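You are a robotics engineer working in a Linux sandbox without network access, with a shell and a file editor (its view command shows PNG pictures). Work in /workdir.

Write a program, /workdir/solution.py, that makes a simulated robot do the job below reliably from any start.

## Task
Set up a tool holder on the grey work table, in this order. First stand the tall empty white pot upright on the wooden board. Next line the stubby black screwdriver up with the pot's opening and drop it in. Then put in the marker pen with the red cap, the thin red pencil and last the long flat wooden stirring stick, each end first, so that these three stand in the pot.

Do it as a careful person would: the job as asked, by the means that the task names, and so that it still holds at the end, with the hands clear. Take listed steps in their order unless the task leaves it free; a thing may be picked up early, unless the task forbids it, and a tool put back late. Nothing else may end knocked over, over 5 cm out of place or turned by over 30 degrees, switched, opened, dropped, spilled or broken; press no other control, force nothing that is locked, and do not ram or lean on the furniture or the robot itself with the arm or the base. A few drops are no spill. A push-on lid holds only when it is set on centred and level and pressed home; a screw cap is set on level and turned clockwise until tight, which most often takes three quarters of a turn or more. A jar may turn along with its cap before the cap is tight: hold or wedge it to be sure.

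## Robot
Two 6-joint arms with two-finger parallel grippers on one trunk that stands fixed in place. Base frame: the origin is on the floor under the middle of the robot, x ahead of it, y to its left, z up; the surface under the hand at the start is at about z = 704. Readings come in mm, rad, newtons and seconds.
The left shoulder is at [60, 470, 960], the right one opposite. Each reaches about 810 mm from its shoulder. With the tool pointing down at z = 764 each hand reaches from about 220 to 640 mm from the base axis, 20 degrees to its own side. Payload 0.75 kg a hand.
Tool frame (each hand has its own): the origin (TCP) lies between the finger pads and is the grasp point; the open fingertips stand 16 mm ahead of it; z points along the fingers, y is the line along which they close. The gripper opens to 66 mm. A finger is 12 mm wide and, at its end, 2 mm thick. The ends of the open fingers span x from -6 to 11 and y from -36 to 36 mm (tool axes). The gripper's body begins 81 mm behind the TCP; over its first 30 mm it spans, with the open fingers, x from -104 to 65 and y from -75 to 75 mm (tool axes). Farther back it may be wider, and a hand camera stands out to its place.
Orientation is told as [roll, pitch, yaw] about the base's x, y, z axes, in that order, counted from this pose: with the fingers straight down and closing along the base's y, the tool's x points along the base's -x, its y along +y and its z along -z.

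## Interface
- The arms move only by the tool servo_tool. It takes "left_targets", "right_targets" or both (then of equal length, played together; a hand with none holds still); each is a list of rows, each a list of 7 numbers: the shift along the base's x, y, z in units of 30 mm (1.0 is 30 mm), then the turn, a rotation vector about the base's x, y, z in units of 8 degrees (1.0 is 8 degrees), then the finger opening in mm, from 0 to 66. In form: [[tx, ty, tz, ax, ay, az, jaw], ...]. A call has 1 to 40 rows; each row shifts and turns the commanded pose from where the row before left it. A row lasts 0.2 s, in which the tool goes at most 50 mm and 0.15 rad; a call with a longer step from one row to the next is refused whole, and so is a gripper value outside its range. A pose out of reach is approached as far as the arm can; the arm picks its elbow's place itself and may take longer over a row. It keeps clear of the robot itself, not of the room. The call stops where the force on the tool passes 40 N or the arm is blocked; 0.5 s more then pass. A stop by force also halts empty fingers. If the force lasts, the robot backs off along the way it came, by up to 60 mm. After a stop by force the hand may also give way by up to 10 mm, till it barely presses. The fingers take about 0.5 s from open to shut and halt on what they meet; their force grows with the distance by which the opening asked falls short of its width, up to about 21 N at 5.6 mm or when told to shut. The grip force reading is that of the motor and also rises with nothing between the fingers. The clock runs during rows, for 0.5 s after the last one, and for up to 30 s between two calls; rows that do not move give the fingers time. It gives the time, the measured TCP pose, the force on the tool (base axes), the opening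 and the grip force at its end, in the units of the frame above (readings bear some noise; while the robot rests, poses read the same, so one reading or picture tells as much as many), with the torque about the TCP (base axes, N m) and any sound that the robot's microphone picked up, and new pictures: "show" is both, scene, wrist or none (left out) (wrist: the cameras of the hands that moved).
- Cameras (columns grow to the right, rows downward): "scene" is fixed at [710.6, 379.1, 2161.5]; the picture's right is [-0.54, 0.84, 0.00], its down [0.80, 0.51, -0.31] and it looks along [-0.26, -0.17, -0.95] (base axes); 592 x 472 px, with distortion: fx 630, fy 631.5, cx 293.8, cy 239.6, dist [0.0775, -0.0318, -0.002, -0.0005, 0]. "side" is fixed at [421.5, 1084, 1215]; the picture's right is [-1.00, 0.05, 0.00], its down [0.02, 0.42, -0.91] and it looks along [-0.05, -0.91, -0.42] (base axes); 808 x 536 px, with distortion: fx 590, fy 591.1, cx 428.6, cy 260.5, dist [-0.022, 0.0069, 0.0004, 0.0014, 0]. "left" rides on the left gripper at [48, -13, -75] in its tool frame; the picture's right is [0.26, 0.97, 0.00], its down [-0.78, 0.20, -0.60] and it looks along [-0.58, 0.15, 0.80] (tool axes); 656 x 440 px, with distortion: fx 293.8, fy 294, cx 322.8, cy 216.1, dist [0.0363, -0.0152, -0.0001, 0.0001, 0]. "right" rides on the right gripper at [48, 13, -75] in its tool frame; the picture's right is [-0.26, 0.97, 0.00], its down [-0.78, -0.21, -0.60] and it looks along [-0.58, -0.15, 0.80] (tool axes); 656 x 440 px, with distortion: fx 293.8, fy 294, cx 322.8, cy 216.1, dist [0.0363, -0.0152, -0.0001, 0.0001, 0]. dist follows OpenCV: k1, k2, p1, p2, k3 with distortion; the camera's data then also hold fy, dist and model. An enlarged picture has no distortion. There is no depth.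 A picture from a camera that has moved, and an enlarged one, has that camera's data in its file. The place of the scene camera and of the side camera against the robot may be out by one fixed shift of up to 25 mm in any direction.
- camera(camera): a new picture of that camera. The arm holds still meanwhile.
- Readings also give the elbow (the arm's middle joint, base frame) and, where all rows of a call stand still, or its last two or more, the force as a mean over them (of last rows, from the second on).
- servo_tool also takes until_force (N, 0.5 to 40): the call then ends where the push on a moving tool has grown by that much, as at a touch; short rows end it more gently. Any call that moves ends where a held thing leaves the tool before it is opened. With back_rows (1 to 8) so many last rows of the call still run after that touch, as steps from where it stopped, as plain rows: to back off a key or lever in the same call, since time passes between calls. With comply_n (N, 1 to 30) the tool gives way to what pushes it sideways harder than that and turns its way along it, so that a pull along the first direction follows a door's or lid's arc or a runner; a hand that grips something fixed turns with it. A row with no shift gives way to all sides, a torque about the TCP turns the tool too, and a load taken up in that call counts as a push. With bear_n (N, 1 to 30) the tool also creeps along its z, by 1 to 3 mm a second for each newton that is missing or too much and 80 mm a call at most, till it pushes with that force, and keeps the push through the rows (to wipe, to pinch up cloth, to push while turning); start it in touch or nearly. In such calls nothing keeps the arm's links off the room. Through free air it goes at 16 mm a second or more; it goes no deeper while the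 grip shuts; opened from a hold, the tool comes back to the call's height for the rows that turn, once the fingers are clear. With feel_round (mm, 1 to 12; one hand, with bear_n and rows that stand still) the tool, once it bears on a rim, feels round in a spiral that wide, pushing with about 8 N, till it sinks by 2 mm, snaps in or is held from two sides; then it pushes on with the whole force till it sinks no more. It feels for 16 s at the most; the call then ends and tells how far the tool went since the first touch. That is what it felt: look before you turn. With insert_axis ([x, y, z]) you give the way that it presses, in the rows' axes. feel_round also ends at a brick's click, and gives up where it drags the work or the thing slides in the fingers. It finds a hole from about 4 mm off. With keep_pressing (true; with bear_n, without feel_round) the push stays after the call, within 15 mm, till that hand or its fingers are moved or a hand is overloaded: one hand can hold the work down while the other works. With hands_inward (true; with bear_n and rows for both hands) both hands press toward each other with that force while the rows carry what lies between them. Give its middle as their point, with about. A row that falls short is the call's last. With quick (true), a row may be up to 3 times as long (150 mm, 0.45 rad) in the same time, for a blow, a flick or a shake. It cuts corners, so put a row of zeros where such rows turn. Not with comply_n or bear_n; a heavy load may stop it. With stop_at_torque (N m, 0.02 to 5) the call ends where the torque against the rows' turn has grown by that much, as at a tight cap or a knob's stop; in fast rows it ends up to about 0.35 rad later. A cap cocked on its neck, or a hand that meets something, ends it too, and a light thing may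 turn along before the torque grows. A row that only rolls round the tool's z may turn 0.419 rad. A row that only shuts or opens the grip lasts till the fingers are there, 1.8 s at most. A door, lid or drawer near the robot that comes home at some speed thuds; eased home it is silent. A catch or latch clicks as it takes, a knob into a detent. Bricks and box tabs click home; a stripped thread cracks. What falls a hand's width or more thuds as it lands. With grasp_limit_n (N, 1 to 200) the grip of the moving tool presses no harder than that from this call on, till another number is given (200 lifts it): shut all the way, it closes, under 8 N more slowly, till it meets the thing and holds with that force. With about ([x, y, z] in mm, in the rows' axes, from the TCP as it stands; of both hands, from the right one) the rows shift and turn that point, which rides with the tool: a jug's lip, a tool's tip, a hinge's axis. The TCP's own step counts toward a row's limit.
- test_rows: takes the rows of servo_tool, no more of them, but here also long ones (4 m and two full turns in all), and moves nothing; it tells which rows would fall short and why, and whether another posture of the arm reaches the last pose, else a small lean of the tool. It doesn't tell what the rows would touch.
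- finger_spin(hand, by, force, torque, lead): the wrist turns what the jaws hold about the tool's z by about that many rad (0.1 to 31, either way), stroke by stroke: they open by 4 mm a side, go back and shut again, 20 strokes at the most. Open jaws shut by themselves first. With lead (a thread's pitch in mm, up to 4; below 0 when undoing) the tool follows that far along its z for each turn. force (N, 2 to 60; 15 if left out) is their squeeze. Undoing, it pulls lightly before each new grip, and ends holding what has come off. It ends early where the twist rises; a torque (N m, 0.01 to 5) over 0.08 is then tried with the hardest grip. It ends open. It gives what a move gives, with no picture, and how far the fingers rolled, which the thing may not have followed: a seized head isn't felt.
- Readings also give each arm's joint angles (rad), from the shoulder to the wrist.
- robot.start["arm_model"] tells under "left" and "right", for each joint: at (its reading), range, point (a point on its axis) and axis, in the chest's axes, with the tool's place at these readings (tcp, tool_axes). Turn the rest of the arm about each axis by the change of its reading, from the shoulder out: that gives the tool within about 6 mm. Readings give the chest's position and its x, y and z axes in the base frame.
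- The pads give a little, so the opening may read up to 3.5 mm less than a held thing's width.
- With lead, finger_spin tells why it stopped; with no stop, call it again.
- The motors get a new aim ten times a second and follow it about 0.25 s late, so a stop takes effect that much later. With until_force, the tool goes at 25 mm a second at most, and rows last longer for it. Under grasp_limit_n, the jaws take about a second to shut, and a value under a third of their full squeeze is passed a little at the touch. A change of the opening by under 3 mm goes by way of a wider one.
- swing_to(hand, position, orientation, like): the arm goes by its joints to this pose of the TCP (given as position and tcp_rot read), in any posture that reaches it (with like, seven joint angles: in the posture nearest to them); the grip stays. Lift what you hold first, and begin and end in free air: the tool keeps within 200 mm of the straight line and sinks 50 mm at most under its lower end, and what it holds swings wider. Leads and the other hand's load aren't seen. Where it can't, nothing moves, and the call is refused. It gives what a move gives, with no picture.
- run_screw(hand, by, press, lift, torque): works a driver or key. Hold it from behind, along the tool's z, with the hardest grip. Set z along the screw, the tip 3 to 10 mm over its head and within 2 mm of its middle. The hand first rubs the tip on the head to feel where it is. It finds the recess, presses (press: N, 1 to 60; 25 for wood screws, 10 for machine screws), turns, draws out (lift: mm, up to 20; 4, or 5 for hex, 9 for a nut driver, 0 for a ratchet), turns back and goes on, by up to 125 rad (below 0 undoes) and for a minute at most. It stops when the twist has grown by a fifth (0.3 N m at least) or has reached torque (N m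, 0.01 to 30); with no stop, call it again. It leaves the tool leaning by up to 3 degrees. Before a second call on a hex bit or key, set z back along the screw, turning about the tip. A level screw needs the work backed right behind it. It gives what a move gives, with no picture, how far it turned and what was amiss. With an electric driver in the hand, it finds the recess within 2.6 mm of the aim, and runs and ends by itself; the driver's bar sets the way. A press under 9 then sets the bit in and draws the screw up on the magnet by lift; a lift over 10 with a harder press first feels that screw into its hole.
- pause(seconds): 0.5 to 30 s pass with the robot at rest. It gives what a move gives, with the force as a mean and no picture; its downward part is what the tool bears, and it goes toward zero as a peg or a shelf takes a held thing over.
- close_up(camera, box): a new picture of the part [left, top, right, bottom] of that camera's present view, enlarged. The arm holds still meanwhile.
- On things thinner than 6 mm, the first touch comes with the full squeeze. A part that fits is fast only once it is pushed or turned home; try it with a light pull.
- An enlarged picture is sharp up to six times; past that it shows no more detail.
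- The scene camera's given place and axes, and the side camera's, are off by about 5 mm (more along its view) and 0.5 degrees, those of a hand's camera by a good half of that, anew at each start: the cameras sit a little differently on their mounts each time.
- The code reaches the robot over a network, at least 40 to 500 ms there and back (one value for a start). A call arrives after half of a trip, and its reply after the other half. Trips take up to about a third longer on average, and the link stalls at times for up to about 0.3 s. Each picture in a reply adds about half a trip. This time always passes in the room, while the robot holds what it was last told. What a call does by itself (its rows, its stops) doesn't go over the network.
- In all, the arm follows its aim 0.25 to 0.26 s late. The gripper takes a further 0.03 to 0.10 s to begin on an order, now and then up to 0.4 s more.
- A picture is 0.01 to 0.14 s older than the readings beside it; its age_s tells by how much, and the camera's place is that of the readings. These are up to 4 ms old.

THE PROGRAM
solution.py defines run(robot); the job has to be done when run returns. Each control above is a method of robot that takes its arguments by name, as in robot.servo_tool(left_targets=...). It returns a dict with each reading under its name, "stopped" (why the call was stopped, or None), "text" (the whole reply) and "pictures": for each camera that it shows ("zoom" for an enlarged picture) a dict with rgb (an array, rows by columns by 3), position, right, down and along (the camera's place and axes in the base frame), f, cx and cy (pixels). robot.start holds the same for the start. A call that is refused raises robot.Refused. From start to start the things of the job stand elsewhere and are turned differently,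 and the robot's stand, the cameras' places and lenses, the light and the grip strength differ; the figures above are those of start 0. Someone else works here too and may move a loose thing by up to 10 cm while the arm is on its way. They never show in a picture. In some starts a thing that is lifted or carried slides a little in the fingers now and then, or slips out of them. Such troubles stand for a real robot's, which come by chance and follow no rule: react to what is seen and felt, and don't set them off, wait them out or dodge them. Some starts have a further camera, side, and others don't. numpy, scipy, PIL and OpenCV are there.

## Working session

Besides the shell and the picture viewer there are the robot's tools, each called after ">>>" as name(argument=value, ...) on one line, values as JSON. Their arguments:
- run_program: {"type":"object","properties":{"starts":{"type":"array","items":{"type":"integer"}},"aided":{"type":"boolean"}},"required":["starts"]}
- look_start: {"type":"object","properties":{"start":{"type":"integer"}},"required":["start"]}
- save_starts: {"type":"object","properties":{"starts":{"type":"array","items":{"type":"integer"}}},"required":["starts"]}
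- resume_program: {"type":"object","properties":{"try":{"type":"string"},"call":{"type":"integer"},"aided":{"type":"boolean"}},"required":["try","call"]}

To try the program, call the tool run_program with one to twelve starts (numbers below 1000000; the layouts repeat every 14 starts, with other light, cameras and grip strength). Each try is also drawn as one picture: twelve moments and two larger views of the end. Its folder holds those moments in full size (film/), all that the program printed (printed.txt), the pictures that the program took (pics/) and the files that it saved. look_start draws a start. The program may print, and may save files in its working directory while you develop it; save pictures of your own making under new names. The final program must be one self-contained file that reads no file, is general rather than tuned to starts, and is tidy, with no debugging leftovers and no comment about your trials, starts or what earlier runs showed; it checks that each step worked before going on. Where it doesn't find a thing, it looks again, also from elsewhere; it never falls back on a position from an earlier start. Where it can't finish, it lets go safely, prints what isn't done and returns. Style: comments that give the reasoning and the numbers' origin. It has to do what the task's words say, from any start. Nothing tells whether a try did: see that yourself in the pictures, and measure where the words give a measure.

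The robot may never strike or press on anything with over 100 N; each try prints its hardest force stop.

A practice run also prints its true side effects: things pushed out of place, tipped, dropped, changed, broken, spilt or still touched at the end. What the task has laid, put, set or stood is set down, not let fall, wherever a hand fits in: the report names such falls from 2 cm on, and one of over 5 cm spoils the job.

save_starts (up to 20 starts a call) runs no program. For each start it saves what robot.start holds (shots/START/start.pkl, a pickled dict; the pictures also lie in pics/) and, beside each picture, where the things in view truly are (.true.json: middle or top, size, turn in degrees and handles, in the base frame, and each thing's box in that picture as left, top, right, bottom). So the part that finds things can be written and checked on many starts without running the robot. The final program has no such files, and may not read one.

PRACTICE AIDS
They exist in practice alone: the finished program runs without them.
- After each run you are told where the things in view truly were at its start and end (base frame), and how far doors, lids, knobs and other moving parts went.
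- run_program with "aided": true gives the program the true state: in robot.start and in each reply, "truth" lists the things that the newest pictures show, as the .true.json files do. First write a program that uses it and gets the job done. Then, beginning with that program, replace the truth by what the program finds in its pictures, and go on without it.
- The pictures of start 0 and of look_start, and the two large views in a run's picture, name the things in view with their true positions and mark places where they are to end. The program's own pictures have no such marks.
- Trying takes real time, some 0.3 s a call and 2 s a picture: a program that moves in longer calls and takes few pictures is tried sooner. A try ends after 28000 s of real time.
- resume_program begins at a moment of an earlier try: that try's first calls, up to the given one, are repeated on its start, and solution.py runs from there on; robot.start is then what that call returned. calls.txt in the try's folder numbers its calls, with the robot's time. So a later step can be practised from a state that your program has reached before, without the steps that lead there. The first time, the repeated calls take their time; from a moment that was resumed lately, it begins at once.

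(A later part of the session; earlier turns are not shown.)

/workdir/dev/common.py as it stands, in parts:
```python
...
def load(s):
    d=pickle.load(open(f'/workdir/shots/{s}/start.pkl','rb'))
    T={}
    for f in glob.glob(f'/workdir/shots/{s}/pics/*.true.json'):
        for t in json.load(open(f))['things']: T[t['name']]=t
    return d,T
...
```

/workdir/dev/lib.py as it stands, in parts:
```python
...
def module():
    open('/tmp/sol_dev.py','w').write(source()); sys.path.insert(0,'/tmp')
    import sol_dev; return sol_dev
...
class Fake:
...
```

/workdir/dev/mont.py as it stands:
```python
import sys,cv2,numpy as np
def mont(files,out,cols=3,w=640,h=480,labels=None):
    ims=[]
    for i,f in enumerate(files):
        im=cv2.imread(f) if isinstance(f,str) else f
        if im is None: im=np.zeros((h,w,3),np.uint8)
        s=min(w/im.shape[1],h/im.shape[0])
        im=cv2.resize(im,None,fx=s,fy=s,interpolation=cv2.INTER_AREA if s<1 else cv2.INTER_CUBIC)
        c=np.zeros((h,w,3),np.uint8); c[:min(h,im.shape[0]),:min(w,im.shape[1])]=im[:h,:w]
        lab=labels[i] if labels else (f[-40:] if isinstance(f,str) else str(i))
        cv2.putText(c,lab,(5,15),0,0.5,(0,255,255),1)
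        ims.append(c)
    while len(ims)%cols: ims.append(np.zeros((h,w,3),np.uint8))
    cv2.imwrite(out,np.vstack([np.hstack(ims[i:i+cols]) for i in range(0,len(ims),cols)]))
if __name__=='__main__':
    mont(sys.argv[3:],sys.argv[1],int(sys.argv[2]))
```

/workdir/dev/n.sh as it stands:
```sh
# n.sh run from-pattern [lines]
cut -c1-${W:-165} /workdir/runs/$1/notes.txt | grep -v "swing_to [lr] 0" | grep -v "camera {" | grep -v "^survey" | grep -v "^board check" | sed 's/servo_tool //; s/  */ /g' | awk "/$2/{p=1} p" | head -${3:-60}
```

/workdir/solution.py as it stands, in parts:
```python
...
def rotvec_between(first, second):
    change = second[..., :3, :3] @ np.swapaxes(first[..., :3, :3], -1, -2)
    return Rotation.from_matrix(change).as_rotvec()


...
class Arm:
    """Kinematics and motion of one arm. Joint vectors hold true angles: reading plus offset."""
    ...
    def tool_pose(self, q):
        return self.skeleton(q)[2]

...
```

```bash
cd /workdir; ls runs; ls runs/010_start9; cat dev/lib.py; W=170 sh dev/n.sh 010_start9 "putting in the pencil" 130
```

```text
002_start3
003_start11
003_start13
003_start3
003_start9
004_start3
005_start3
006_start1
006_start3
007_start1
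008_start15
009_start0
009_start15
009_start6
009_start9
010_start0
010_start15
010_start6
010_start9
calls.txt
film
film.png
log.pkl
notes.txt
pics
printed.txt
solution.py
states.pkl
import sys,glob,types
sys.path.insert(0,'/workdir/dev')
from common import *
def source(): return ''.join(open(f).read() for f in sorted(glob.glob('/workdir/src/[0-9]_*.py')))
def module():
    open('/tmp/sol_dev.py','w').write(source()); sys.path.insert(0,'/tmp')
    import sol_dev; return sol_dev
NAMES={'board':'sample board','screwdriver':'stubby screwdriver','marker':'marker pen','pencil':'pencil','stick':'stirring stick'}
class Fake:
    def __init__(s,start): s.start=start
===== putting in the pencil
STATE 7 pencil call 288
close look pencil 0.9410232265945524 (array([ 361.86, -205.08, 708. ]), array([ 0.64, -0.77, 0. ]))
PLAN pencil right cost 0.59 end 1 slant 30 lean -0 goal [427.51 -61.15 805.38] [ 0.09 0.15 -0.98]
 #299 r 1 t441.2 [ 323. -155. 767.] [ 1.09 0.65 1.74 -0.55 1.01 -0.84] F [ -6. -15. 4.] w 65.7 
low look 0.7749999538064003 [-2.17 -1.56 0. ] -0.0035784340234721154
 #301 r 3 t443.3 [ 322. -156. 738.] [ 1.09 0.72 1.73 -0.57 0.96 -0.79] F [ -7. -12. 7.] w 33.7 
 #302 r 3 t444.9 [ 321. -154. 727.] [ 1.1 0.75 1.73 -0.58 0.94 -0.78] F [ -6. -12. 7.] w 33.7 
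 #303 r 3 t446.5 [ 322. -154. 717.] [ 1.1 0.78 1.72 -0.59 0.92 -0.75] F [ -6. -11. 8.] w 33.7 
 #304 r 2 t447.9 [ 323. -153. 716.] [ 1.1 0.78 1.72 -0.59 0.91 -0.75] F [-5. -3. 16.] w 32.8 
 #305 r 1 t448.9 [ 323. -153. 715.] [ 1.09 0.78 1.72 -0.6 0.91 -0.75] F [-11. -16. 24.] w 32.8 
touch -1.6361283619789901 [-0.52 -1.71 1.59]
 #306 r 2 t450.2 [ 324. -151. 716.] [ 1.1 0.78 1.71 -0.6 0.91 -0.76] F [0. 0. 1.] w 6.7 stopped in row 1 (right hand): the force on the tool passed its 
width 6.7
 #307 r 7 t452.4 [ 320. -154. 760.] [ 1.1 0.67 1.74 -0.54 1. -0.83] F [ 6. 13. -9.] w 5.6 
HELD pencil middle off (tool axes) [ 1.18 -6.07 -1.56] tilt 16 expected 0 z [747.0, 758.0]
#311 swing_to REFUSED it found no way there; nothing moved [ 0.72 -0.08 0. 2.03 -1. -0.42 0.84]
#313 swing_to REFUSED it found no way there; nothing moved [ 0.72 -0.08 0. 2.03 -1. -0.42 0.84]
 #317 r 1 t464.4 [ 406. -75. 1018.] [ 0.72 0.12 2.04 -1. -0.42 0.84] F [ -7. -11. 0.] w 5.5 
 #318 r 1 t465.5 [ 407. -74. 1022.] [ 0.72 0.12 2.03 -1.02 -0.42 0.86] F [-9. -8. -2.] w 5.5 
 #319 close_up {'camera': 'scene', 'box': [170, 167, 439, 436]}
HELD pencil middle off (tool axes) [-1.24 -3.41 2.67] tilt 99 expected 80 z [878.0, 1049.0]
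hover pot 0.9219533 [453. -15. 716.] [453. -17. 716.]
HELD pencil middle off (tool axes) [-1.24 -3.41 2.67] tilt 99 expected 80 z [878.0, 1050.0]
 #321 r 2 t467.9 [ 411. -73. 1014.] [ 0.72 0.15 2.04 -0.88 -0.45 0.71] F [2. 3. 8.] w 5.5 
 #322 r 1 t469.1 [ 409. -76. 1005.] [ 0.72 0.15 2.06 -0.87 -0.46 0.69] F [1. 4. 7.] w 5.5 
 #323 r 15 t472.9 [409. -76. 904.] [ 0.72 0.41 2.13 -0.56 -0.71 0.33] F [4. 3. 7.] w 5.5 
 #324 r 1 t474.0 [412. -78. 904.] [ 0.72 0.41 2.13 -0.53 -0.7 0.3 ] F [5. 1. 2.] w 5.5 
 #325 r 1 t475.0 [411. -78. 903.] [ 0.72 0.41 2.13 -0.52 -0.7 0.3 ] F [-1. -3. 0.] w 5.5 
 #326 r 3 t476.6 [411. -77. 896.] [ 0.72 0.43 2.13 -0.51 -0.73 0.27] F [-7. -7. 6.] w 5.5 
 #327 r 3 t478.1 [411. -77. 885.] [ 0.72 0.47 2.13 -0.5 -0.76 0.26] F [-8. -6. 8.] w 5.5 
 #328 r 3 t479.5 [414. -78. 875.] [ 0.72 0.5 2.12 -0.46 -0.79 0.21] F [-7. -8. 6.] w 5.5 
 #329 r 3 t481.0 [413. -76. 868.] [ 0.72 0.52 2.12 -0.46 -0.81 0.22] F [-7. -6. 9.] w 5.5 
 #330 r 2 t482.3 [413. -76. 867.] [ 0.72 0.53 2.12 -0.46 -0.83 0.21] F [-8. -6. 11.] w 5.5 
 #331 r 2 t483.5 [414. -76. 866.] [ 0.72 0.53 2.12 -0.45 -0.82 0.2 ] F [-10. -9. 12.] w 5.5 
 #332 r 1 t484.8 [414. -76. 865.] [ 0.72 0.53 2.11 -0.45 -0.81 0.21] F [-6. -5. 2.] w 5.5 
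insert -1.8050894371458526 [ 1.55 1.53 -1.81]
 #333 r 4 t487.7 [415. -75. 867.] [ 0.72 0.53 2.11 -0.45 -0.81 0.21] F [2. 0. 0.] w 20.5 
 #334 r 8 t490.2 [ 397. -104. 877.] [ 0.69 0.42 2.24 -0.49 -0.8 0.23] F [ 9. 9. -12.] w 20.6 
 #335 r 4 t491.9 [ 396. -105. 920.] [ 0.69 0.29 2.24 -0.58 -0.68 0.34] F [ 3. 4. -10.] w 20.6 
 #336 r 2 t493.5 [ 397. -107. 920.] [ 0.69 0.28 2.24 -0.58 -0.67 0.35] F [ 5. 3. -10.] w 66.0 
TRUE mixing pot [442.0, -38.0, 781.0] yaw -124.0 tilt 0 [716.0, 846.0]
TRUE stubby screwdriver [446.0, -41.0, 736.0] yaw 175.0 tilt 0 [720.0, 753.0]
TRUE marker pen [443.0, -42.0, 769.0] yaw -44.0 tilt 126 [715.0, 823.0]
TRUE pencil [415.0, -83.0, 804.0] yaw 51.0 tilt 102 [719.0, 889.0]
refind pot 0.8953636 [437. -41. 716.]
in pot screwdriver 0.7044179141521454 [451.62 -33.79 736.5 ] [-0.85 0.52 0. ]
in pot marker 0.47360333800315857 [448.3 -76.14 782.33] [0.52 0.04 0.85]
in pot pencil 0.812373198568821 [409.88 -83.22 804.17] [ 0.17 0.19 -0.97]
===== putting in the stick
STATE 8 stick call 339
close look stick 0.6769450306892395 (array([408.98, 365.58, 708. ]), array([ 0.99, -0.13, 0. ]))
PLAN stick left cost 0.16 end -1 slant 22 lean 0 goal [381.48 -41. 836.84] [-0.26 -0. 0.96]
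 #350 l 1 t515.0 [475. 358. 774.] [0.23 0.81 1.36 0.08 1.38 0.08] F [-15. 3. 3.] w 66.1 
low look 0.5666666701436043 [ 2.99 -1.32 0. ] -0.0398103639486526
 #352 l 3 t517.0 [476. 354. 745.] [0.24 0.86 1.36 0.08 1.31 0.06] F [0. 1. 5.] w 48.0 
 #353 l 1 t518.1 [473. 354. 740.] [0.24 0.87 1.36 0.08 1.31 0.06] F [-5. 2. 4.] w 48.0 
 #354 l 3 t519.6 [471. 353. 730.] [0.24 0.89 1.36 0.08 1.29 0.06] F [-9. 2. 6.] w 48.0 
 #355 l 3 t521.0 [471. 353. 721.] [0.24 0.91 1.35 0.08 1.28 0.04] F [-8. 2. 10.] w 47.6 
 #356 l 2 t522.4 [471. 353. 721.] [0.24 0.92 1.35 0.08 1.28 0.03] F [-9. 2. 19.] w 47.8 
 #357 l 2 t523.6 [471. 353. 721.] [0.24 0.92 1.35 0.08 1.28 0.04] F [-13. 2. 26.] w 47.8 
touch -1.7969677603601895 [ 0.73 -1.73 2.23]
 #358 l 2 t524.8 [473. 352. 722.] [0.24 0.91 1.35 0.09 1.28 0.05] F [-5. 0. -1.] w 38.8 stopped in row 1 (left hand): the force on the tool passed its limit 
width 38.8
!!!!! putting in the stick: the fingers missed the stick
 #359 l 4 t526.5 [472. 351. 722.] [0.24 0.91 1.35 0.09 1.28 0.04] F [-2. 2. -0.] w 50.4 
 #360 l 8 t529.0 [468. 351. 798.] [0.24 0.76 1.36 0.09 1.45 0.06] F [ 0. 0. -7.] w 50.4 
 #361 l 2 t530.4 [468. 352. 799.] [0.24 0.76 1.36 0.09 1.45 0.06] F [ 6. -2. -8.] w 65.3 
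===== putting in the stick
STATE 9 stick call 359
close look stick 0.6555555239319801 (array([408.56, 357.31, 708. ]), array([-0.99, 0.17, 0. ]))
PLAN stick left cost 0.17 end 1 slant 22 lean -0 goal [381.48 -41. 836.84] [ 0.26 -0. -0.96]
 #370 l 1 t543.7 [473. 348. 774.] [0.25 0.81 1.35 0.08 1.38 0.07] F [-15. 4. 3.] w 65.3 
low look 0.5666666701436043 [-2.45 0.1 0. ] -0.02775472894739076
 #372 l 3 t545.9 [473. 345. 745.] [0.26 0.87 1.35 0.08 1.32 0.05] F [-7. 2. 5.] w 47.8 
 #373 l 1 t547.0 [472. 345. 741.] [0.26 0.88 1.35 0.08 1.32 0.05] F [-8. 2. 5.] w 47.8 
 #374 l 3 t548.6 [472. 346. 730.] [0.26 0.9 1.34 0.08 1.3 0.05] F [-14. 3. 6.] w 47.8 
 #375 l 3 t550.0 [474. 345. 722.] [0.26 0.92 1.33 0.08 1.28 0.05] F [-5. 2. 6.] w 47.8 
 #376 l 2 t551.3 [474. 345. 721.] [0.26 0.92 1.33 0.08 1.28 0.04] F [-6. 2. 16.] w 47.3 
 #377 l 1 t552.3 [474. 345. 721.] [0.26 0.92 1.33 0.08 1.28 0.04] F [-7. 4. 21.] w 47.3 
touch -1.3313082836712056 [-2.14 -0.02 0.57]
 #378 l 2 t553.8 [474. 339. 721.] [0.27 0.92 1.33 0.09 1.28 0.05] F [-17. 1. 21.] w 21.1 
width 21.1
 #379 l 7 t556.0 [467. 350. 747.] [0.25 0.87 1.35 0.07 1.35 0.06] F [16. -5. -9.] w 21.0 
 #380 l 4 t557.8 [472. 348. 774.] [0.26 0.81 1.35 0.07 1.39 0.06] F [ 6. -0. -8.] w 21.0 
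HELD stirring stick middle off (tool axes) [ 1.04 1.15 -1.03] tilt 0 expected 1 z [757.0, 765.0]
#384 swing_to REFUSED it found no way there; nothing moved [ 0.91 0.12 0. 1.77 -1.17 -0.27 0.83]
#386 swing_to REFUSED it found no way there; nothing moved [ 0.91 0.02 0. 1.77 -1.17 -0.27 0.83]
#388 swing_to REFUSED it found no way there; nothing moved [ 0.91 -0.23 0. 1.77 -1.17 -0.27 0.83]
 #391 l 3 t570.1 [470. 346. 742.] [0.26 0.88 1.34 0.08 1.33 0.05] F [-14. 4. 5.] w 21.0 
 #392 l 3 t571.6 [473. 345. 732.] [0.26 0.9 1.34 0.08 1.3 0.05] F [-4. 1. 4.] w 21.0 
 #393 l 3 t573.1 [475. 344. 725.] [0.26 0.91 1.34 0.08 1.28 0.05] F [-0. 0. 5.] w 21.0 
 #394 l 2 t574.4 [473. 345. 721.] [0.26 0.92 1.34 0.08 1.27 0.05] F [-12. 2. 9.] w 21.0 
 #395 l 1 t575.5 [474. 345. 721.] [0.26 0.92 1.33 0.08 1.28 0.05] F [-12. 2. 12.] w 21.0 
 #396 l 1 t576.6 [473. 345. 722.] [0.26 0.92 1.33 0.08 1.28 0.05] F [ 6. -1. 2.] w 21.0 
 #397 l 4 t578.7 [471. 348. 722.] [0.26 0.92 1.33 0.08 1.29 0.05] F [-14. 4. 6.] w 32.7 
 #398 l 8 t581.1 [466. 348. 794.] [0.26 0.78 1.35 0.08 1.46 0.07] F [ 9. -2. -7.] w 32.7 
 #399 l 2 t582.6 [466. 348. 795.] [0.26 0.78 1.35 0.08 1.46 0.07] F [10. -2. -8.] w 65.8 
!!!!! putting in the stick: the robot finds no way for the arm
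===== putting in the stick
STATE 10 stick call 394
TRUE mixing pot [442.0, -38.0, 781.0] yaw -124.0 tilt 0 [716.0, 846.0]
TRUE stubby screwdriver [446.0, -41.0, 736.0] yaw 175.0 tilt 0 [720.0, 753.0]
TRUE marker pen [443.0, -42.0, 769.0] yaw -44.0 tilt 126 [715.0, 823.0]
TRUE pencil [415.0, -83.0, 804.0] yaw 51.0 tilt 102 [719.0, 889.0]
refind pot 0.9249209 [438. -41. 716.]
in pot screwdriver 0.714325487613678 [452.22 -29.71 736.5 ] [-0.9 0.44 0. ]
in pot marker 0.5121313408017159 [436.03 -70.44 781.94] [ 0.48 0.23 -0.85]
in pot pencil 0.7382115200161934 [410.14 -83.58 804.42] [ 0.16 0.18 -0.97]
in pot stick 0.07386259897612035 [495.37 -61.6 839.95] [-0.08 -0.01 -1. ]
close look stick 0.6555555239319801 (array([407.27, 360.06, 708. ]), array([-0.99, 0.16, 0. ]))
PLAN stick left cost 0.16 end 1 slant 22 lean -0 goal [382.48 -41. 836.84] [ 0.26 -0. -0.96]
 #415 l 1 t606.7 [472. 350. 774.] [0.25 0.81 1.36 0.08 1.38 0.07] F [-15. 5. 2.] w 65.8 
low look 0.5666666701436043 [-2.43 0.99 0. ] -0.0218495236839836
 #417 l 3 t608.7 [472. 347. 746.] [0.26 0.86 1.36 0.08 1.31 0.06] F [2. 0. 5.] w 47.8 
 #418 l 1 t609.9 [472. 346. 741.] [0.26 0.87 1.36 0.08 1.3 0.05] F [ 2. -0. 4.] w 47.8 
 #419 l 3 t611.3 [467. 349. 730.] [0.25 0.89 1.36 0.08 1.3 0.05] F [-12. 3. 6.] w 47.8 
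 #420 l 3 t612.8 [471. 348. 721.] [0.25 0.92 1.34 0.08 1.28 0.04] F [-6. 1. 11.] w 47.7 
 #421 l 2 t614.1 [471. 348. 721.] [0.25 0.92 1.34 0.08 1.28 0.04] F [-12. 5. 20.] w 47.7 
 #422 l 1 t615.2 [471. 348. 721.] [0.25 0.92 1.34 0.08 1.28 0.04] F [-4. 4. 28.] w 47.2 
touch -1.353378428987071 [-0.36 0.17 1.31]
 #423 l 2 t616.6 [472. 338. 721.] [0.27 0.92 1.34 0.1 1.27 0.06] F [-18. 1. 24.] w 20.9 
width 20.9
 #424 l 7 t618.9 [468. 354. 746.] [0.25 0.86 1.37 0.07 1.33 0.08] F [10. -3. -9.] w 20.9 
 #425 l 4 t620.5 [472. 350. 774.] [0.25 0.8 1.36 0.08 1.38 0.07] F [ 3. 0. -8.] w 20.9 
HELD stirring stick middle off (tool axes) [ 0.11 -0.63 -1.78] tilt 1 expected 0 z [757.0, 768.0]
#429 swing_to REFUSED it found no way there; nothing moved [ 0.91 0.12 0. 1.76 -1.17 -0.27 0.83]
#431 swing_to REFUSED it found no way there; nothing moved [ 0.91 0.02 0. 1.76 -1.17 -0.27 0.83]
#433 swing_to REFUSED it found no way there; nothing moved [ 0.91 -0.23 0. 1.76 -1.17 -0.27 0.83]
 #436 l 3 t632.8 [468. 349. 743.] [0.25 0.87 1.36 0.08 1.33 0.05] F [-14. 2. 6.] w 20.8 
```

```bash
cd /workdir; for s in 0 6 15 9; do echo == $s; cat runs/010_start$s/printed.txt; done; nproc; free -g
```

```text
== 0
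putting in the screwdriver: the screwdriver is not where it was
putting in the screwdriver: stopped in row 9 (right hand): the held thing left the tool; the commanded pose is now the measured one
putting in the screwdriver: stopped (right hand): the held thing left the tool; the commanded pose is now the measured one
putting in the marker: the fingers missed the marker
putting in the marker: stopped in row 2 (right hand): the force on the tool passed its limit at 40 N (the readings are from after the stop); the commanded pose is now the measured one
putting in the marker: the fingers missed the marker
putting in the marker: stopped in row 2 (right hand): the force on the tool passed its limit at 40 N (the readings are from after the stop); the commanded pose is now the measured one
Not done: putting in the marker; putting in the pencil; putting in the stick
== 6
putting in the marker: stopped in row 3 (right hand): the force on the tool passed its limit at 40 N (the readings are from after the stop); the commanded pose is now the measured one
putting in the marker: stopped in row 3 (right hand): the force on the tool passed its limit at 40 N (the readings are from after the stop); the commanded pose is now the measured one
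putting in the marker: the fingers missed the marker
putting in the marker: the fingers missed the marker
Not done: putting in the marker; putting in the pencil; putting in the stick
== 15
putting in the screwdriver: the robot finds no way for the arm
putting in the screwdriver: the robot finds no way for the arm
putting in the marker: stopped in row 2 (right hand): the force on the tool passed its limit at 40 N (the readings are from after the stop); the commanded pose is now the measured one
putting in the marker: the fingers missed the marker
putting in the marker: stopped in row 1 (right hand): the force on the tool passed its limit at 40 N (the readings are from after the stop); the commanded pose is now the measured one
putting in the marker: stopped in row 2 (right hand): the force on the tool passed its limit at 40 N (the readings are from after the stop); the commanded pose is now the measured one
Not done: putting in the marker; putting in the pencil; putting in the stick
== 9
putting in the marker: the fingers missed the marker
putting in the marker: the fingers missed the marker
putting in the marker: the fingers missed the marker
putting in the stick: the fingers missed the stick
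putting in the stick: the robot finds no way for the arm
putting in the stick: the robot finds no way for the arm
putting in the stick: the robot finds no way for the arm
Not done: putting in the stick
2
               total        used        free      shared  buff/cache   available
Mem:               3           0           3           0           0           3
Swap:              0           0           0
```

```bash
cd /workdir; for s in 0 6 15; do echo == $s; W=150 sh dev/n.sh 010_start$s "putting in the marker" 40 | cut -c1-150; done
```

```text
== 0
===== putting in the marker
STATE 6 marker call 190
close look marker 0.9953209212872025 (array([ 363.92, -133.73, 713. ]), array([-1. , 0.1, 0. ]))
PLAN marker right cost 2.47 end -1 slant -31 lean -0 goal [450.95 66.25 787.57] [0.07 0.25 0.97]
 #201 r 1 t272.1 [ 310. -138. 770.] [ 1.16 0.54 1.98 -0.88 0.68 2.01] F [ 5. 11. -7.] w 66.2 
 #202 r 1 t273.1 [ 310. -135. 776.] [ 1.16 0.52 1.99 -0.88 0.68 2.01] F [ 4. 13. -8.] w 66.2 
low look 0.7535422807559371 [-12.3 -0.37 0. ] 0.04435142762138857
 #204 r 3 t274.8 [ 313. -133. 759.] [ 1.15 0.56 2. -0.98 0.61 2.1 ] F [1. 3. 4.] w 46.3 
 #205 r 2 t276.1 [ 312. -138. 744.] [ 1.15 0.6 2.01 -1.03 0.59 2.14] F [0. 2. 4.] w 46.3 
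 #206 r 3 t277.4 [ 310. -143. 733.] [ 1.15 0.63 2.01 -1.03 0.59 2.15] F [-4. -7. 7.] w 46.3 
 #207 r 3 t278.8 [ 312. -139. 722.] [ 1.15 0.67 1.99 -1.06 0.58 2.19] F [-5. -9. 8.] w 46.3 
 #208 r 2 t279.9 [ 312. -138. 722.] [ 1.16 0.67 1.98 -1.08 0.58 2.21] F [-15. -20. 29.] w 48.7 
touch 1.7757399399520182 [-1.57 0.71 -1.13]
 #209 r 2 t280.9 [ 313. -137. 722.] [ 1.16 0.67 1.98 -1.09 0.59 2.22] F [ 1. -1. -0.] w 31.3 stopped in row 1 (right hand): the force
width 31.3
!!!!! putting in the marker: the fingers missed the marker
 #210 r 4 t282.5 [ 313. -138. 722.] [ 1.16 0.67 1.98 -1.08 0.59 2.21] F [-1. 1. 0.] w 43.3 
 #211 r 8 t284.8 [ 312. -139. 802.] [ 1.16 0.45 2. -0.84 0.72 1.91] F [ 3. 7. -10.] w 43.3 
 #212 r 2 t286.2 [ 312. -139. 804.] [ 1.16 0.45 2. -0.84 0.72 1.91] F [ 4. 11. -8.] w 65.9 
===== putting in the marker
STATE 7 marker call 212
close look marker 0.9932718044146895 (array([ 364.26, -133.98, 713. ]), array([-1. , 0.07, 0. ]))
PLAN marker right cost 2.47 end -1 slant -31 lean -0 goal [450.95 66.25 787.57] [0.07 0.25 0.97]
 #223 r 1 t302.5 [ 310. -140. 771.] [ 1.16 0.53 2. -0.9 0.66 2. ] F [ 6. 11. -9.] w 65.9 
 #224 r 1 t303.4 [ 310. -138. 774.] [ 1.16 0.52 2. -0.89 0.66 2. ] F [ 3. 5. -9.] w 65.9 
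low look 0.3999297292539268 [ 3.32 -0.34 0. ] 0.026719204223573653
 #226 r 3 t305.2 [ 314. -131. 761.] [ 1.15 0.56 2. -1. 0.6 2.11] F [1. 5. 5.] w 45.9 
 #227 r 2 t306.3 [ 312. -139. 743.] [ 1.15 0.6 2.01 -1.02 0.59 2.12] F [-1. 1. 5.] w 45.9 
 #228 r 3 t307.7 [ 312. -141. 733.] [ 1.15 0.63 2.01 -1.05 0.58 2.16] F [-3. -3. 6.] w 45.9 
 #229 r 3 t309.0 [ 311. -142. 722.] [ 1.15 0.66 2. -1.06 0.58 2.19] F [ -5. -10. 8.] w 45.9 
 #230 r 2 t310.4 [ 311. -138. 722.] [ 1.16 0.67 1.99 -1.09 0.58 2.21] F [-1. -2. 1.] w 42.5 stopped in row 2 (right hand): the force
!!!!! putting in the marker: stopped in row 2 (right hand): the force on the tool passed its limit at 40 N (the readings are from after the stop); the
 #231 r 4 t312.2 [ 311. -138. 722.] [ 1.16 0.67 1.99 -1.09 0.58 2.22] F [-0. -2. 2.] w 54.6 
 #232 r 8 t314.5 [ 310. -138. 802.] [ 1.16 0.44 2. -0.84 0.71 1.91] F [ 3. 8. -9.] w 54.6 
 #233 r 2 t315.9 [ 311. -138. 803.] [ 1.16 0.44 2. -0.84 0.71 1.91] F [ 4. 8. -8.] w 65.7 
===== putting in the marker
STATE 8 marker call 233
close look marker 0.8762167824897915 (array([ 364. , -133.54, 713. ]), array([-1. , 0.07, 0. ]))
PLAN marker right cost 2.47 end -1 slant -31 lean -0 goal [450.95 66.25 787.57] [0.07 0.25 0.97]
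 #244 r 2 t332.4 [ 311. -139. 774.] [ 1.15 0.52 2. -0.9 0.66 2. ] F [ 6. 12. -8.] w 65.7 
== 6
===== putting in the marker
STATE 3 marker call 133
close look marker 0.6499999761581421 (array([ 550.16, -296.03, 713. ]), array([-0.95, 0.31, 0. ]))
PLAN marker right cost 2.98 end -1 slant 30 lean -15 goal [ 386.46 -107.46 786.89] [-0.22 0.22 0.95]
 #144 r 1 t196.4 [ 496. -278. 775.] [ 0.52 0.53 2.01 1.75 -0.26 2.15] F [ 0. -1. 3.] w 66.1 
low look 0.6499999761581421 [-0.32 -0.74 0. ] 0.01168420120028061
 #146 r 3 t198.2 [ 493. -278. 744.] [ 0.52 0.62 2.01 1.43 -0.25 2.49] F [-9. -3. 8.] w 46.0 
 #147 r 1 t199.2 [ 498. -275. 745.] [ 0.52 0.62 2. 1.38 -0.25 2.53] F [-11. -5. 9.] w 46.0 
 #148 r 3 t200.6 [ 499. -276. 736.] [ 0.51 0.65 2. 1.25 -0.25 2.65] F [-9. -2. 9.] w 46.0 
 #149 r 3 t202.0 [ 499. -275. 727.] [ 0.52 0.68 1.98 1.2 -0.25 2.71] F [-11. -6. 12.] w 46.4 
 #150 r 3 t203.7 [ 501. -272. 728.] [ 0.52 0.68 1.98 1.15 -0.27 2.77] F [-1. 1. -1.] w 47.2 stopped in row 3 (right hand): the force
!!!!! putting in the marker: stopped in row 3 (right hand): the force on the tool passed its limit at 40 N (the readings are from after the stop); the
 #151 r 4 t205.5 [ 501. -269. 729.] [ 0.53 0.68 1.98 1.14 -0.27 2.78] F [-2. 2. 0.] w 58.0 
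 #152 r 8 t207.9 [ 501. -272. 806.] [ 0.52 0.46 2. 1.99 -0.26 1.9 ] F [ 12. 6. -10.] w 59.4 
 #153 r 2 t209.1 [ 500. -272. 806.] [ 0.52 0.46 2. 2. -0.26 1.89] F [ 11. 6. -11.] w 65.8 
===== putting in the marker
STATE 4 marker call 153
close look marker 0.6499999761581421 (array([ 550.33, -295.91, 713. ]), array([-0.95, 0.31, 0. ]))
PLAN marker right cost 2.97 end -1 slant 30 lean -15 goal [ 386.46 -107.46 786.89] [-0.22 0.22 0.95]
 #165 r 1 t228.1 [ 497. -278. 776.] [ 0.52 0.53 2.01 1.75 -0.26 2.16] F [-2. -3. 5.] w 65.8 
low look 0.6499999761581421 [-0.3 -0.32 0. ] 0.009505914935367855
 #167 r 3 t230.0 [ 495. -279. 744.] [ 0.52 0.62 2.01 1.42 -0.26 2.5 ] F [-10. -5. 9.] w 45.9 
 #168 r 1 t231.0 [ 497. -274. 745.] [ 0.52 0.62 2. 1.32 -0.24 2.58] F [-9. -3. 8.] w 45.9 
 #169 r 3 t232.5 [ 498. -274. 736.] [ 0.52 0.65 1.99 1.27 -0.24 2.63] F [-9. -4. 9.] w 45.9 
 #170 r 3 t233.9 [ 498. -276. 727.] [ 0.52 0.68 1.99 1.21 -0.26 2.71] F [-12. -5. 12.] w 45.9 
 #171 r 3 t235.4 [ 500. -274. 727.] [ 0.52 0.68 1.98 1.18 -0.27 2.74] F [-2. -1. 3.] w 45.9 stopped in row 3 (right hand): the force
!!!!! putting in the marker: stopped in row 3 (right hand): the force on the tool passed its limit at 40 N (the readings are from after the stop); the
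 #172 r 4 t237.2 [ 500. -272. 729.] [ 0.52 0.68 1.98 1.17 -0.27 2.74] F [-1. 1. 2.] w 57.1 
 #173 r 8 t239.6 [ 500. -274. 806.] [ 0.52 0.46 2. 2. -0.27 1.89] F [ 11. 5. -10.] w 58.0 
 #174 r 2 t241.0 [ 499. -276. 806.] [ 0.52 0.46 2. 2. -0.27 1.9 ] F [14. 8. -8.] w 65.9 
===== putting in the marker
STATE 5 marker call 174
close look marker 0.6499999761581421 (array([ 550.14, -295.89, 713. ]), array([-0.95, 0.31, 0. ]))
PLAN marker right cost 2.99 end -1 slant 30 lean -15 goal [ 386.46 -107.46 786.89] [-0.22 0.22 0.95]
 #186 r 1 t260.0 [ 497. -277. 776.] [ 0.52 0.53 2.01 1.75 -0.26 2.16] F [2. 0. 2.] w 65.9 
low look 0.6499999761581421 [-0.82 -0.77 0. ] 0.01345701053947422
 #188 r 3 t261.8 [ 493. -278. 744.] [ 0.52 0.62 2.01 1.44 -0.24 2.47] F [-10. -3. 9.] w 46.0 
 #189 r 1 t262.8 [ 498. -275. 745.] [ 0.52 0.62 2. 1.37 -0.24 2.53] F [-10. -5. 8.] w 46.0 
 #190 r 3 t264.2 [ 498. -276. 734.] [ 0.52 0.65 1.99 1.3 -0.25 2.61] F [-10. -5. 10.] w 46.0 
 #191 r 3 t265.7 [ 499. -275. 727.] [ 0.52 0.68 1.99 1.18 -0.26 2.73] F [-13. -6. 15.] w 46.1 
== 15
===== putting in the marker
STATE 5 marker call 172
close look marker 0.6519890134222806 (array([ 425.95, -121.62, 713. ]), array([ 1. , -0.04, 0. ]))
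PLAN marker right cost 1.63 end 1 slant 31 lean -0 goal [403.14 61.23 786.22] [-0.18 -0.31 -0.93]
 #190 r 1 t237.5 [ 371. -112. 777.] [ 1.05 0.6 1.83 -0.91 0.63 -1.38] F [2. 5. 5.] w 66.1 
low look 0.6274127960205078 [ 3.41 4.62 -0. ] 0.054429602814314006
 #192 r 3 t239.1 [ 369. -108. 746.] [ 1.05 0.67 1.83 -1.02 0.55 -1.29] F [2. 5. 5.] w 46.0 
 #193 r 3 t240.4 [ 370. -111. 735.] [ 1.05 0.7 1.83 -1.05 0.54 -1.27] F [-3. -2. 6.] w 46.0 
 #194 r 3 t241.7 [ 369. -112. 723.] [ 1.05 0.73 1.83 -1.06 0.53 -1.24] F [ -8. -10. 8.] w 46.0 
 #195 r 2 t242.8 [ 370. -109. 720.] [ 1.05 0.74 1.82 -1.11 0.52 -1.17] F [-14. -14. 23.] w 47.9 
 #196 r 2 t244.3 [ 370. -108. 720.] [ 1.05 0.74 1.82 -1.12 0.52 -1.18] F [-0. -2. -1.] w 50.3 stopped in row 2 (right hand): the force
!!!!! putting in the marker: stopped in row 2 (right hand): the force on the tool passed its limit at 40 N (the readings are from after the stop); the
 #197 r 4 t246.0 [ 370. -108. 720.] [ 1.05 0.74 1.82 -1.12 0.52 -1.18] F [-0. -0. 1.] w 61.6 
 #198 r 8 t248.3 [ 369. -110. 797.] [ 1.05 0.55 1.84 -0.86 0.63 -1.49] F [ 3. 7. -9.] w 62.2 
 #199 r 2 t249.4 [ 369. -110. 798.] [ 1.05 0.55 1.84 -0.85 0.64 -1.5 ] F [ 2. 4. -8.] w 65.9 
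===== putting in the marker
STATE 6 marker call 193
close look marker 0.6285714209079742 (array([ 427.1 , -120.04, 713. ]), array([ 1. , -0.04, 0. ]))
PLAN marker right cost 1.53 end 1 slant 31 lean -0 goal [403.14 61.23 786.22] [-0.18 -0.31 -0.93]
 #212 r 1 t266.8 [ 372. -111. 777.] [ 1.05 0.6 1.83 -0.9 0.62 -1.39] F [2. 4. 4.] w 65.9 
low look 0.6232009828090668 [ 2.32 3.48 -0. ] 0.0374435173841057
 #214 r 3 t268.5 [ 371. -109. 746.] [ 1.05 0.68 1.83 -1.02 0.57 -1.29] F [-0. -2. 5.] w 46.1 
 #215 r 3 t269.8 [ 369. -110. 734.] [ 1.05 0.7 1.83 -1.03 0.55 -1.28] F [ -6. -10. 8.] w 46.1 
 #216 r 3 t271.1 [ 372. -108. 725.] [ 1.05 0.73 1.81 -1.07 0.53 -1.23] F [ -7. -11. 7.] w 46.1 
 #217 r 3 t272.4 [ 372. -107. 720.] [ 1.05 0.75 1.81 -1.09 0.53 -1.2 ] F [-13. -13. 19.] w 47.3 
 #218 r 1 t273.3 [ 372. -107. 720.] [ 1.05 0.75 1.81 -1.09 0.53 -1.2 ] F [-16. -14. 25.] w 47.5 
touch -1.4232884500215732 [-0.41 -0.98 1.41]
 #219 r 2 t274.2 [ 373. -110. 720.] [ 1.05 0.75 1.81 -1.09 0.54 -1.2 ] F [-2. -5. 2.] w 44.4 stopped in row 1 (right hand): the force
width 44.4
!!!!! putting in the marker: the fingers missed the marker
 #220 r 4 t275.7 [ 373. -110. 720.] [ 1.05 0.75 1.81 -1.09 0.54 -1.2 ] F [ 0. 1. -0.] w 56.6 
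 #221 r 8 t278.0 [ 372. -112. 796.] [ 1.04 0.55 1.83 -0.84 0.65 -1.49] F [ 2. 3. -9.] w 56.6 
 #222 r 2 t279.1 [ 371. -114. 796.] [ 1.04 0.55 1.83 -0.83 0.66 -1.5 ] F [-1. -2. -8.] w 65.7 
===== putting in the marker
STATE 7 marker call 216
close look marker 0.9374518096446991 (array([ 427.51, -125.38, 713. ]), array([ 1. , -0.07, 0. ]))
PLAN marker right cost 1.57 end 1 slant 31 lean -0 goal [403.14 61.23 786.22] [-0.18 -0.31 -0.93]
 #235 r 1 t296.6 [ 374. -114. 777.] [ 1.05 0.6 1.82 -0.9 0.64 -1.36] F [4. 2. 4.] w 65.7 
low look 0.6285644933955155 [ 2.11 1.88 -0. ] 0.04324944262640758
 #237 r 3 t298.2 [ 373. -114. 746.] [ 1.04 0.67 1.83 -1. 0.57 -1.28] F [1. 5. 3.] w 45.9 
```

```bash
cd /workdir; grep -l bear_n -r dev bak runs/*/solution.py; cat dev/common.py; cat > /tmp/tq.py <<'E'
import sys,pickle; sys.path.insert(0,'/workdir/dev')
from lib import *
S=module()
np.set_printoptions(precision=2,suppress=True,linewidth=200)
def torques(arm,r):
    h=arm.side; q=np.delete(r[h+'_joint angles'],2)
    T=arm.tool_pose(q); Ts=arm.tool_pose(q+1e-4*np.eye(6))
    Jv=(Ts[:,:3,3]-T[:3,3])/1e-4/1000; Jw=S.rotvec_between(T,Ts)/1e-4
    return q,Jv@r[h+'_ft_force']+Jw@r[h+'_moment'],Jv
if __name__=='__main__':
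    log,_=pickle.load(open('/workdir/runs/%s/log.pkl'%sys.argv[1],'rb'))
    d,_=load(int(sys.argv[1].split('start')[1])%14)
    st=dict(log[0][2],pictures=d['pictures'])
    arms={h:S.Arm(Fake(st),h) for h in('left','right')}
    for i in range(int(sys.argv[2]),int(sys.argv[3])):
        n,k,r=log[i]
        h=k.get('hand') or ('left' if 'left_targets' in k else 'right' if 'right_targets' in k else None)
        if h and 'refused' not in r:
            q,t,Jv=torques(arms[h],r)
            cmd=np.sum(k[h+'_targets'],axis=0)[:3]*30 if n=='servo_tool' else 0
            print(i,n[:5],np.round(cmd,1),np.round(r[h+'_position'],1),'F',np.round(r[h+'_ft_force'],1),'tau',t,'lever',Jv[1:3,2])
E
python3 /tmp/tq.py 010_start9 299 337; python3 /tmp/tq.py 010_start9 350 360;  python3 /tmp/tq.py 010_start6 144 153
```

```text
import pickle,json,glob,os,sys,numpy as np,cv2
sys.path.insert(0,'/workdir/dev'); sys.path.insert(0,'/workdir')
from mont import mont
np.set_printoptions(precision=2,suppress=True,linewidth=160)
def load(s):
    d=pickle.load(open(f'/workdir/shots/{s}/start.pkl','rb'))
    T={}
    for f in glob.glob(f'/workdir/shots/{s}/pics/*.true.json'):
        for t in json.load(open(f))['things']: T[t['name']]=t
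    return d,T
def proj(p,X):
    X=np.atleast_2d(X)-p['position']; R=np.array([p['right'],p['down'],p['along']])
    c=X@R.T; x=c[:,0]/c[:,2]; y=c[:,1]/c[:,2]
    k=p.get('dist'); 
    if k is not None:
        r=x*x+y*y; g=1+k[0]*r+k[1]*r*r+k[4]*r**3
        x,y=x*g+2*k[2]*x*y+k[3]*(r+2*x*x),y*g+k[2]*(r+2*y*y)+2*k[3]*x*y
    return np.c_[p['f']*x+p['cx'],p.get('fy',p['f'])*y+p['cy']]
def rect(t,z=None):
    a=np.radians(t['yaw']); u=np.array([np.cos(a),np.sin(a),0]); v=np.array([-u[1],u[0],0]); c=np.array(t['centre'],float)
    if z is not None: c[2]=z
    return np.array([c+u*i*t['size'][0]/2+v*j*t['size'][1]/2 for i,j in((1,1),(-1,1),(-1,-1),(1,-1))])
def circ(c,r,z,n=48):
    a=np.linspace(0,2*np.pi,n); return np.c_[c[0]+r*np.cos(a),c[1]+r*np.sin(a),np.full(n,z)]
def draw(p,T):
    im=p['rgb'][:,:,::-1].copy()
    for n,t in T.items():
        if n=='mixing pot': L=[circ(t['centre'],66.5,t['foot_top_z'][1])]
        elif n=='sample board': L=[rect(t,716)]
        elif 'size' in t: L=[rect(t)]
        else: continue
        for P in L: cv2.polylines(im,[(proj(p,P)*16).astype(np.int32)],True,(255,0,255),1,cv2.LINE_AA,4)
    return im
299 servo [1.3 3.3 1.8] [ 322.9 -155.2  766.8] F [ -6.3 -14.6   4.5] tau [-1.66  0.85  5.09  0.54  2.75 -0.  ] lever [-0.4  -0.17]
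301 servo [ -0.2   0.7 -30.7] [ 321.8 -155.6  737.7] F [ -6.7 -11.5   7. ] tau [-1.12  0.51  4.68  0.72  3.19  0.04] lever [-0.4  -0.16]
302 servo [ -0.5   1.2 -10. ] [ 321.2 -154.4  726.8] F [ -6.3 -11.5   7.3] tau [-1.22  0.5   4.66  0.66  3.2   0.04] lever [-0.4  -0.15]
303 servo [  1.1  -0.  -10. ] [ 322.  -153.8  716.8] F [ -5.7 -11.2   7.8] tau [-1.36  0.29  4.43  0.56  3.17  0.06] lever [-0.4  -0.15]
304 servo [-0.4 -0.9 -6.7] [ 322.8 -153.   715.6] F [-4.7 -2.8 16.2] tau [ 0.49 -4.86  0.04 -0.05  2.28  0.04] lever [-0.4  -0.15]
305 servo [-0.7 -1.6 -4.4] [ 322.8 -153.   715.4] F [-11.2 -15.8  24.5] tau [-0.67 -5.33  4.16  0.46  4.66  0.13] lever [-0.4  -0.15]
306 servo [0. 0. 0.] [ 324.1 -151.1  715.6] F [0.1 0.4 0.9] tau [ 0.23 -0.77 -0.61 -0.16 -0.35 -0.01] lever [-0.4  -0.15]
307 servo [-2.3 -3.1 53.2] [ 320.2 -153.9  760.3] F [ 6.3 12.9 -9.4] tau [ 1.57  0.48 -4.56 -0.42 -3.66 -0.02] lever [-0.4  -0.17]
309 swing 0 [ 330.6 -133.   823.4] F [ 0.4  3.  -7.9] tau [ 0.72  2.95  0.72  0.47 -0.88 -0.03] lever [-0.42 -0.22]
310 swing 0 [413.9 -81.9 934.8] F [ 9.8 14.1 -3.2] tau [ 0.92  1.57 -3.58 -0.16 -1.57  0.05] lever [-0.52 -0.39]
312 swing 0 [ 411.   -84.3 1018.1] F [ 6.6  8.  -2.9] tau [ 0.5   1.84 -1.45 -0.03 -1.18  0.03] lever [-0.52 -0.43]
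314 swing 0 [ 368.5 -139.3 1225.5] F [7.1 9.9 7.3] tau [ 0.46  0.19 -3.8  -0.2  -1.46  0.07] lever [-0.45 -0.49]
315 swing 0 [ 349.  -127.3 1244. ] F [-1.1  3.7  5.6] tau [ 1.08 -1.83 -2.55  0.31 -0.64  0.06] lever [-0.44 -0.48]
316 swing 0 [ 407.5  -76.9 1020. ] F [-3.8 -4.2  1.6] tau [ 0.29 -1.4   0.39 -0.06 -0.57  0.02] lever [-0.52 -0.43]
317 servo [0.8 1.5 4.1] [ 406.1  -75.4 1018.3] F [ -7.3 -11.4   0.2] tau [-0.75 -1.08  2.71 -0.45  0.01 -0.13] lever [-0.52 -0.42]
318 servo [1.8 0.6 6.1] [ 407.3  -73.6 1022. ] F [-9.  -7.7 -1.7] tau [ 0.92  0.12  3.4  -0.51 -0.07  0.04] lever [-0.52 -0.43]
321 servo [  0.4  -1.4 -18.2] [ 411.4  -73.1 1013.6] F [1.6 3.3 7.5] tau [ 0.32 -3.51 -3.7   0.38 -0.87 -0.07] lever [-0.53 -0.42]
322 servo [-2.4 -2.4 -8.6] [ 409.   -75.7 1004.8] F [0.8 3.5 7. ] tau [ 0.73 -3.24 -3.34  0.26 -0.88 -0.1 ] lever [-0.52 -0.42]
323 servo [  -0.2    0.7 -100.4] [408.6 -76.5 903.9] F [3.5 3.4 7. ] tau [-0.24 -3.48 -3.5   0.42 -0.94 -0.04] lever [-0.52 -0.35]
324 servo [ 3.4 -0.6  2.2] [411.6 -78.3 903.6] F [4.8 1.2 1.5] tau [-1.27 -1.4  -2.25  0.46 -0.67 -0.07] lever [-0.52 -0.35]
325 servo [0.9 1.5 3.7] [411.3 -78.  903.3] F [-0.9 -3.   0.1] tau [-0.51 -0.23  0.46 -0.06 -0.17 -0.09] lever [-0.52 -0.35]
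326 servo [  0.7   1.4 -10. ] [410.6 -77.  895.6] F [-7.4 -7.4  6.2] tau [ 0.28 -2.13  1.57 -0.37 -0.22 -0.07] lever [-0.52 -0.34]
327 servo [  1.7   0.  -10. ] [410.8 -77.2 884.7] F [-8.4 -5.7  7.5] tau [ 1.24 -2.75  1.09 -0.51 -0.64 -0.03] lever [-0.52 -0.33]
328 servo [  1.5   0.2 -10. ] [414.1 -77.8 875.1] F [-7.3 -8.3  5.6] tau [ 0.   -1.96  1.71 -0.32 -0.48 -0.04] lever [-0.52 -0.33]
329 servo [ -1.   0. -10.] [412.8 -76.5 868.1] F [-7.1 -5.8  9.3] tau [ 0.73 -3.59  0.39 -0.35 -0.91 -0.04] lever [-0.52 -0.32]
330 servo [ 0.2 -0.4 -5.5] [413.2 -76.2 866.7] F [-7.9 -6.5 11.3] tau [ 0.84 -4.59  0.04 -0.39 -1.32 -0.06] lever [-0.53 -0.32]
331 servo [-0.4 -1.2 -5. ] [414.  -75.8 866. ] F [-9.7 -8.9 11.7] tau [ 0.74 -5.1   0.28 -0.37 -1.87 -0.01] lever [-0.53 -0.32]
332 servo [0. 0. 6.] [414.2 -75.5 865.3] F [-6.2 -4.6  2.4] tau [ 0.79 -1.19  1.05 -0.31 -0.86  0.01] lever [-0.53 -0.32]
333 servo [0. 0. 0.] [414.6 -74.9 866.8] F [1.5 0.3 0.1] tau [-0.47 -0.1  -0.38  0.15  0.05 -0.01] lever [-0.53 -0.32]
334 servo [-16.5 -28.5  26.7] [ 396.6 -104.5  877.4] F [  9.2   8.6 -11.6] tau [-0.46  4.3  -0.89  0.39  1.12  0.07] lever [-0.49 -0.31]
335 servo [ 0.  0. 45.] [ 395.5 -105.2  919.7] F [  3.    3.5 -10.1] tau [ 0.15  4.44  1.78 -0.15  1.16  0.07] lever [-0.49 -0.35]
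336 servo [0. 0. 0.] [ 396.9 -106.6  919.6] F [ 4.8  2.6 -9.9] tau [-0.66  4.35  1.5  -0.08  1.29 -0.05] lever [-0.49 -0.35]
350 servo [ 5.  -0.9  4.8] [475.  358.1 774.2] F [-15.2   3.2   2.7] tau [ 0.3   1.32  4.58 -0.    2.65  0.03] lever [-0.43 -0.17]
352 servo [ -1.7  -5.  -32.5] [475.7 353.7 745.3] F [0.3 0.7 4.8] tau [-0.41 -1.66 -0.4   0.03  0.76  0.08] lever [-0.43 -0.16]
353 servo [-2.2  0.  -3.6] [473.3 353.9 740.4] F [-5.   1.5  4. ] tau [-0.11 -0.5   1.34  0.04  1.33  0.04] lever [-0.43 -0.16]
354 servo [  0.3   0.  -10. ] [470.9 353.4 730.4] F [-8.7  2.4  6.2] tau [ 0.08 -0.12  2.84 -0.07  2.6  -0.02] lever [-0.43 -0.16]
355 servo [  1.9   0.5 -10. ] [470.9 352.8 721.4] F [-7.8  2.2  9.5] tau [ 0.16 -1.61  2.1  -0.09  2.76 -0.11] lever [-0.43 -0.15]
356 servo [ 1.9  1.  -5.6] [471.2 352.8 721.1] F [-9.1  1.8 18.7] tau [ 0.74 -5.08  1.3   0.32  3.92 -0.5 ] lever [-0.43 -0.15]
357 servo [ 1.9  1.4 -4.2] [471.3 352.8 721. ] F [-12.6   2.5  25.8] tau [ 1.02 -7.07  1.75  0.44  5.34 -0.71] lever [-0.43 -0.15]
358 servo [0. 0. 0.] [473.  352.2 721.6] F [-4.8  0.2 -0.8] tau [ 0.51  1.14  1.57  0.02  0.49 -0.01] lever [-0.43 -0.16]
359 servo [0. 0. 0.] [472.5 350.6 721.6] F [-1.8  1.5 -0.4] tau [-0.37  0.37  0.55 -0.27  0.05 -0.04] lever [-0.43 -0.16]
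144 servo [-1.4 -0.2 -0.5] [ 496.2 -277.5  775.3] F [ 0.5 -1.4  3.1] tau [-0.45 -1.53 -0.84 -0.14  0.04 -0.04] lever [-0.47 -0.27]
146 servo [  1.1   1.2 -30.1] [ 492.9 -277.8  743.6] F [-9.  -3.1  8.1] tau [ 0.14 -1.79  1.97  0.23 -0.53  0.02] lever [-0.47 -0.25]
147 servo [6.1 2.8 2.6] [ 497.7 -274.9  745.2] F [-10.8  -5.    9.4] tau [-0.15 -1.91  2.67  0.34 -0.27  0.07] lever [-0.48 -0.25]
148 servo [  0.5  -0.6 -10. ] [ 499.3 -276.4  736.3] F [-9.3 -2.5  8.6] tau [ 0.44 -2.14  1.73  0.24 -0.32  0.08] lever [-0.48 -0.25]
149 servo [ -0.7   2.3 -10. ] [ 498.9 -274.8  727.3] F [-10.9  -6.4  12.1] tau [-0.63 -2.59  2.72  0.38 -0.09  0.08] lever [-0.48 -0.24]
150 servo [  0.   -0.3 -10. ] [ 501.1 -271.7  727.7] F [-0.7  1.  -0.6] tau [ 0.38  0.22  0.1   0.06 -0.04  0.06] lever [-0.48 -0.25]
151 servo [0. 0. 0.] [ 501.4 -268.6  729.1] F [-2.1  2.   0.1] tau [ 1.26 -0.03  0.16 -0.15  0.14 -0.11] lever [-0.48 -0.25]
152 servo [ 0.  0. 90.] [ 500.7 -271.5  806.2] F [ 12.2   6.1 -10.2] tau [ 0.52  2.66 -2.54 -0.24  1.43 -0.04] lever [-0.48 -0.29]
```

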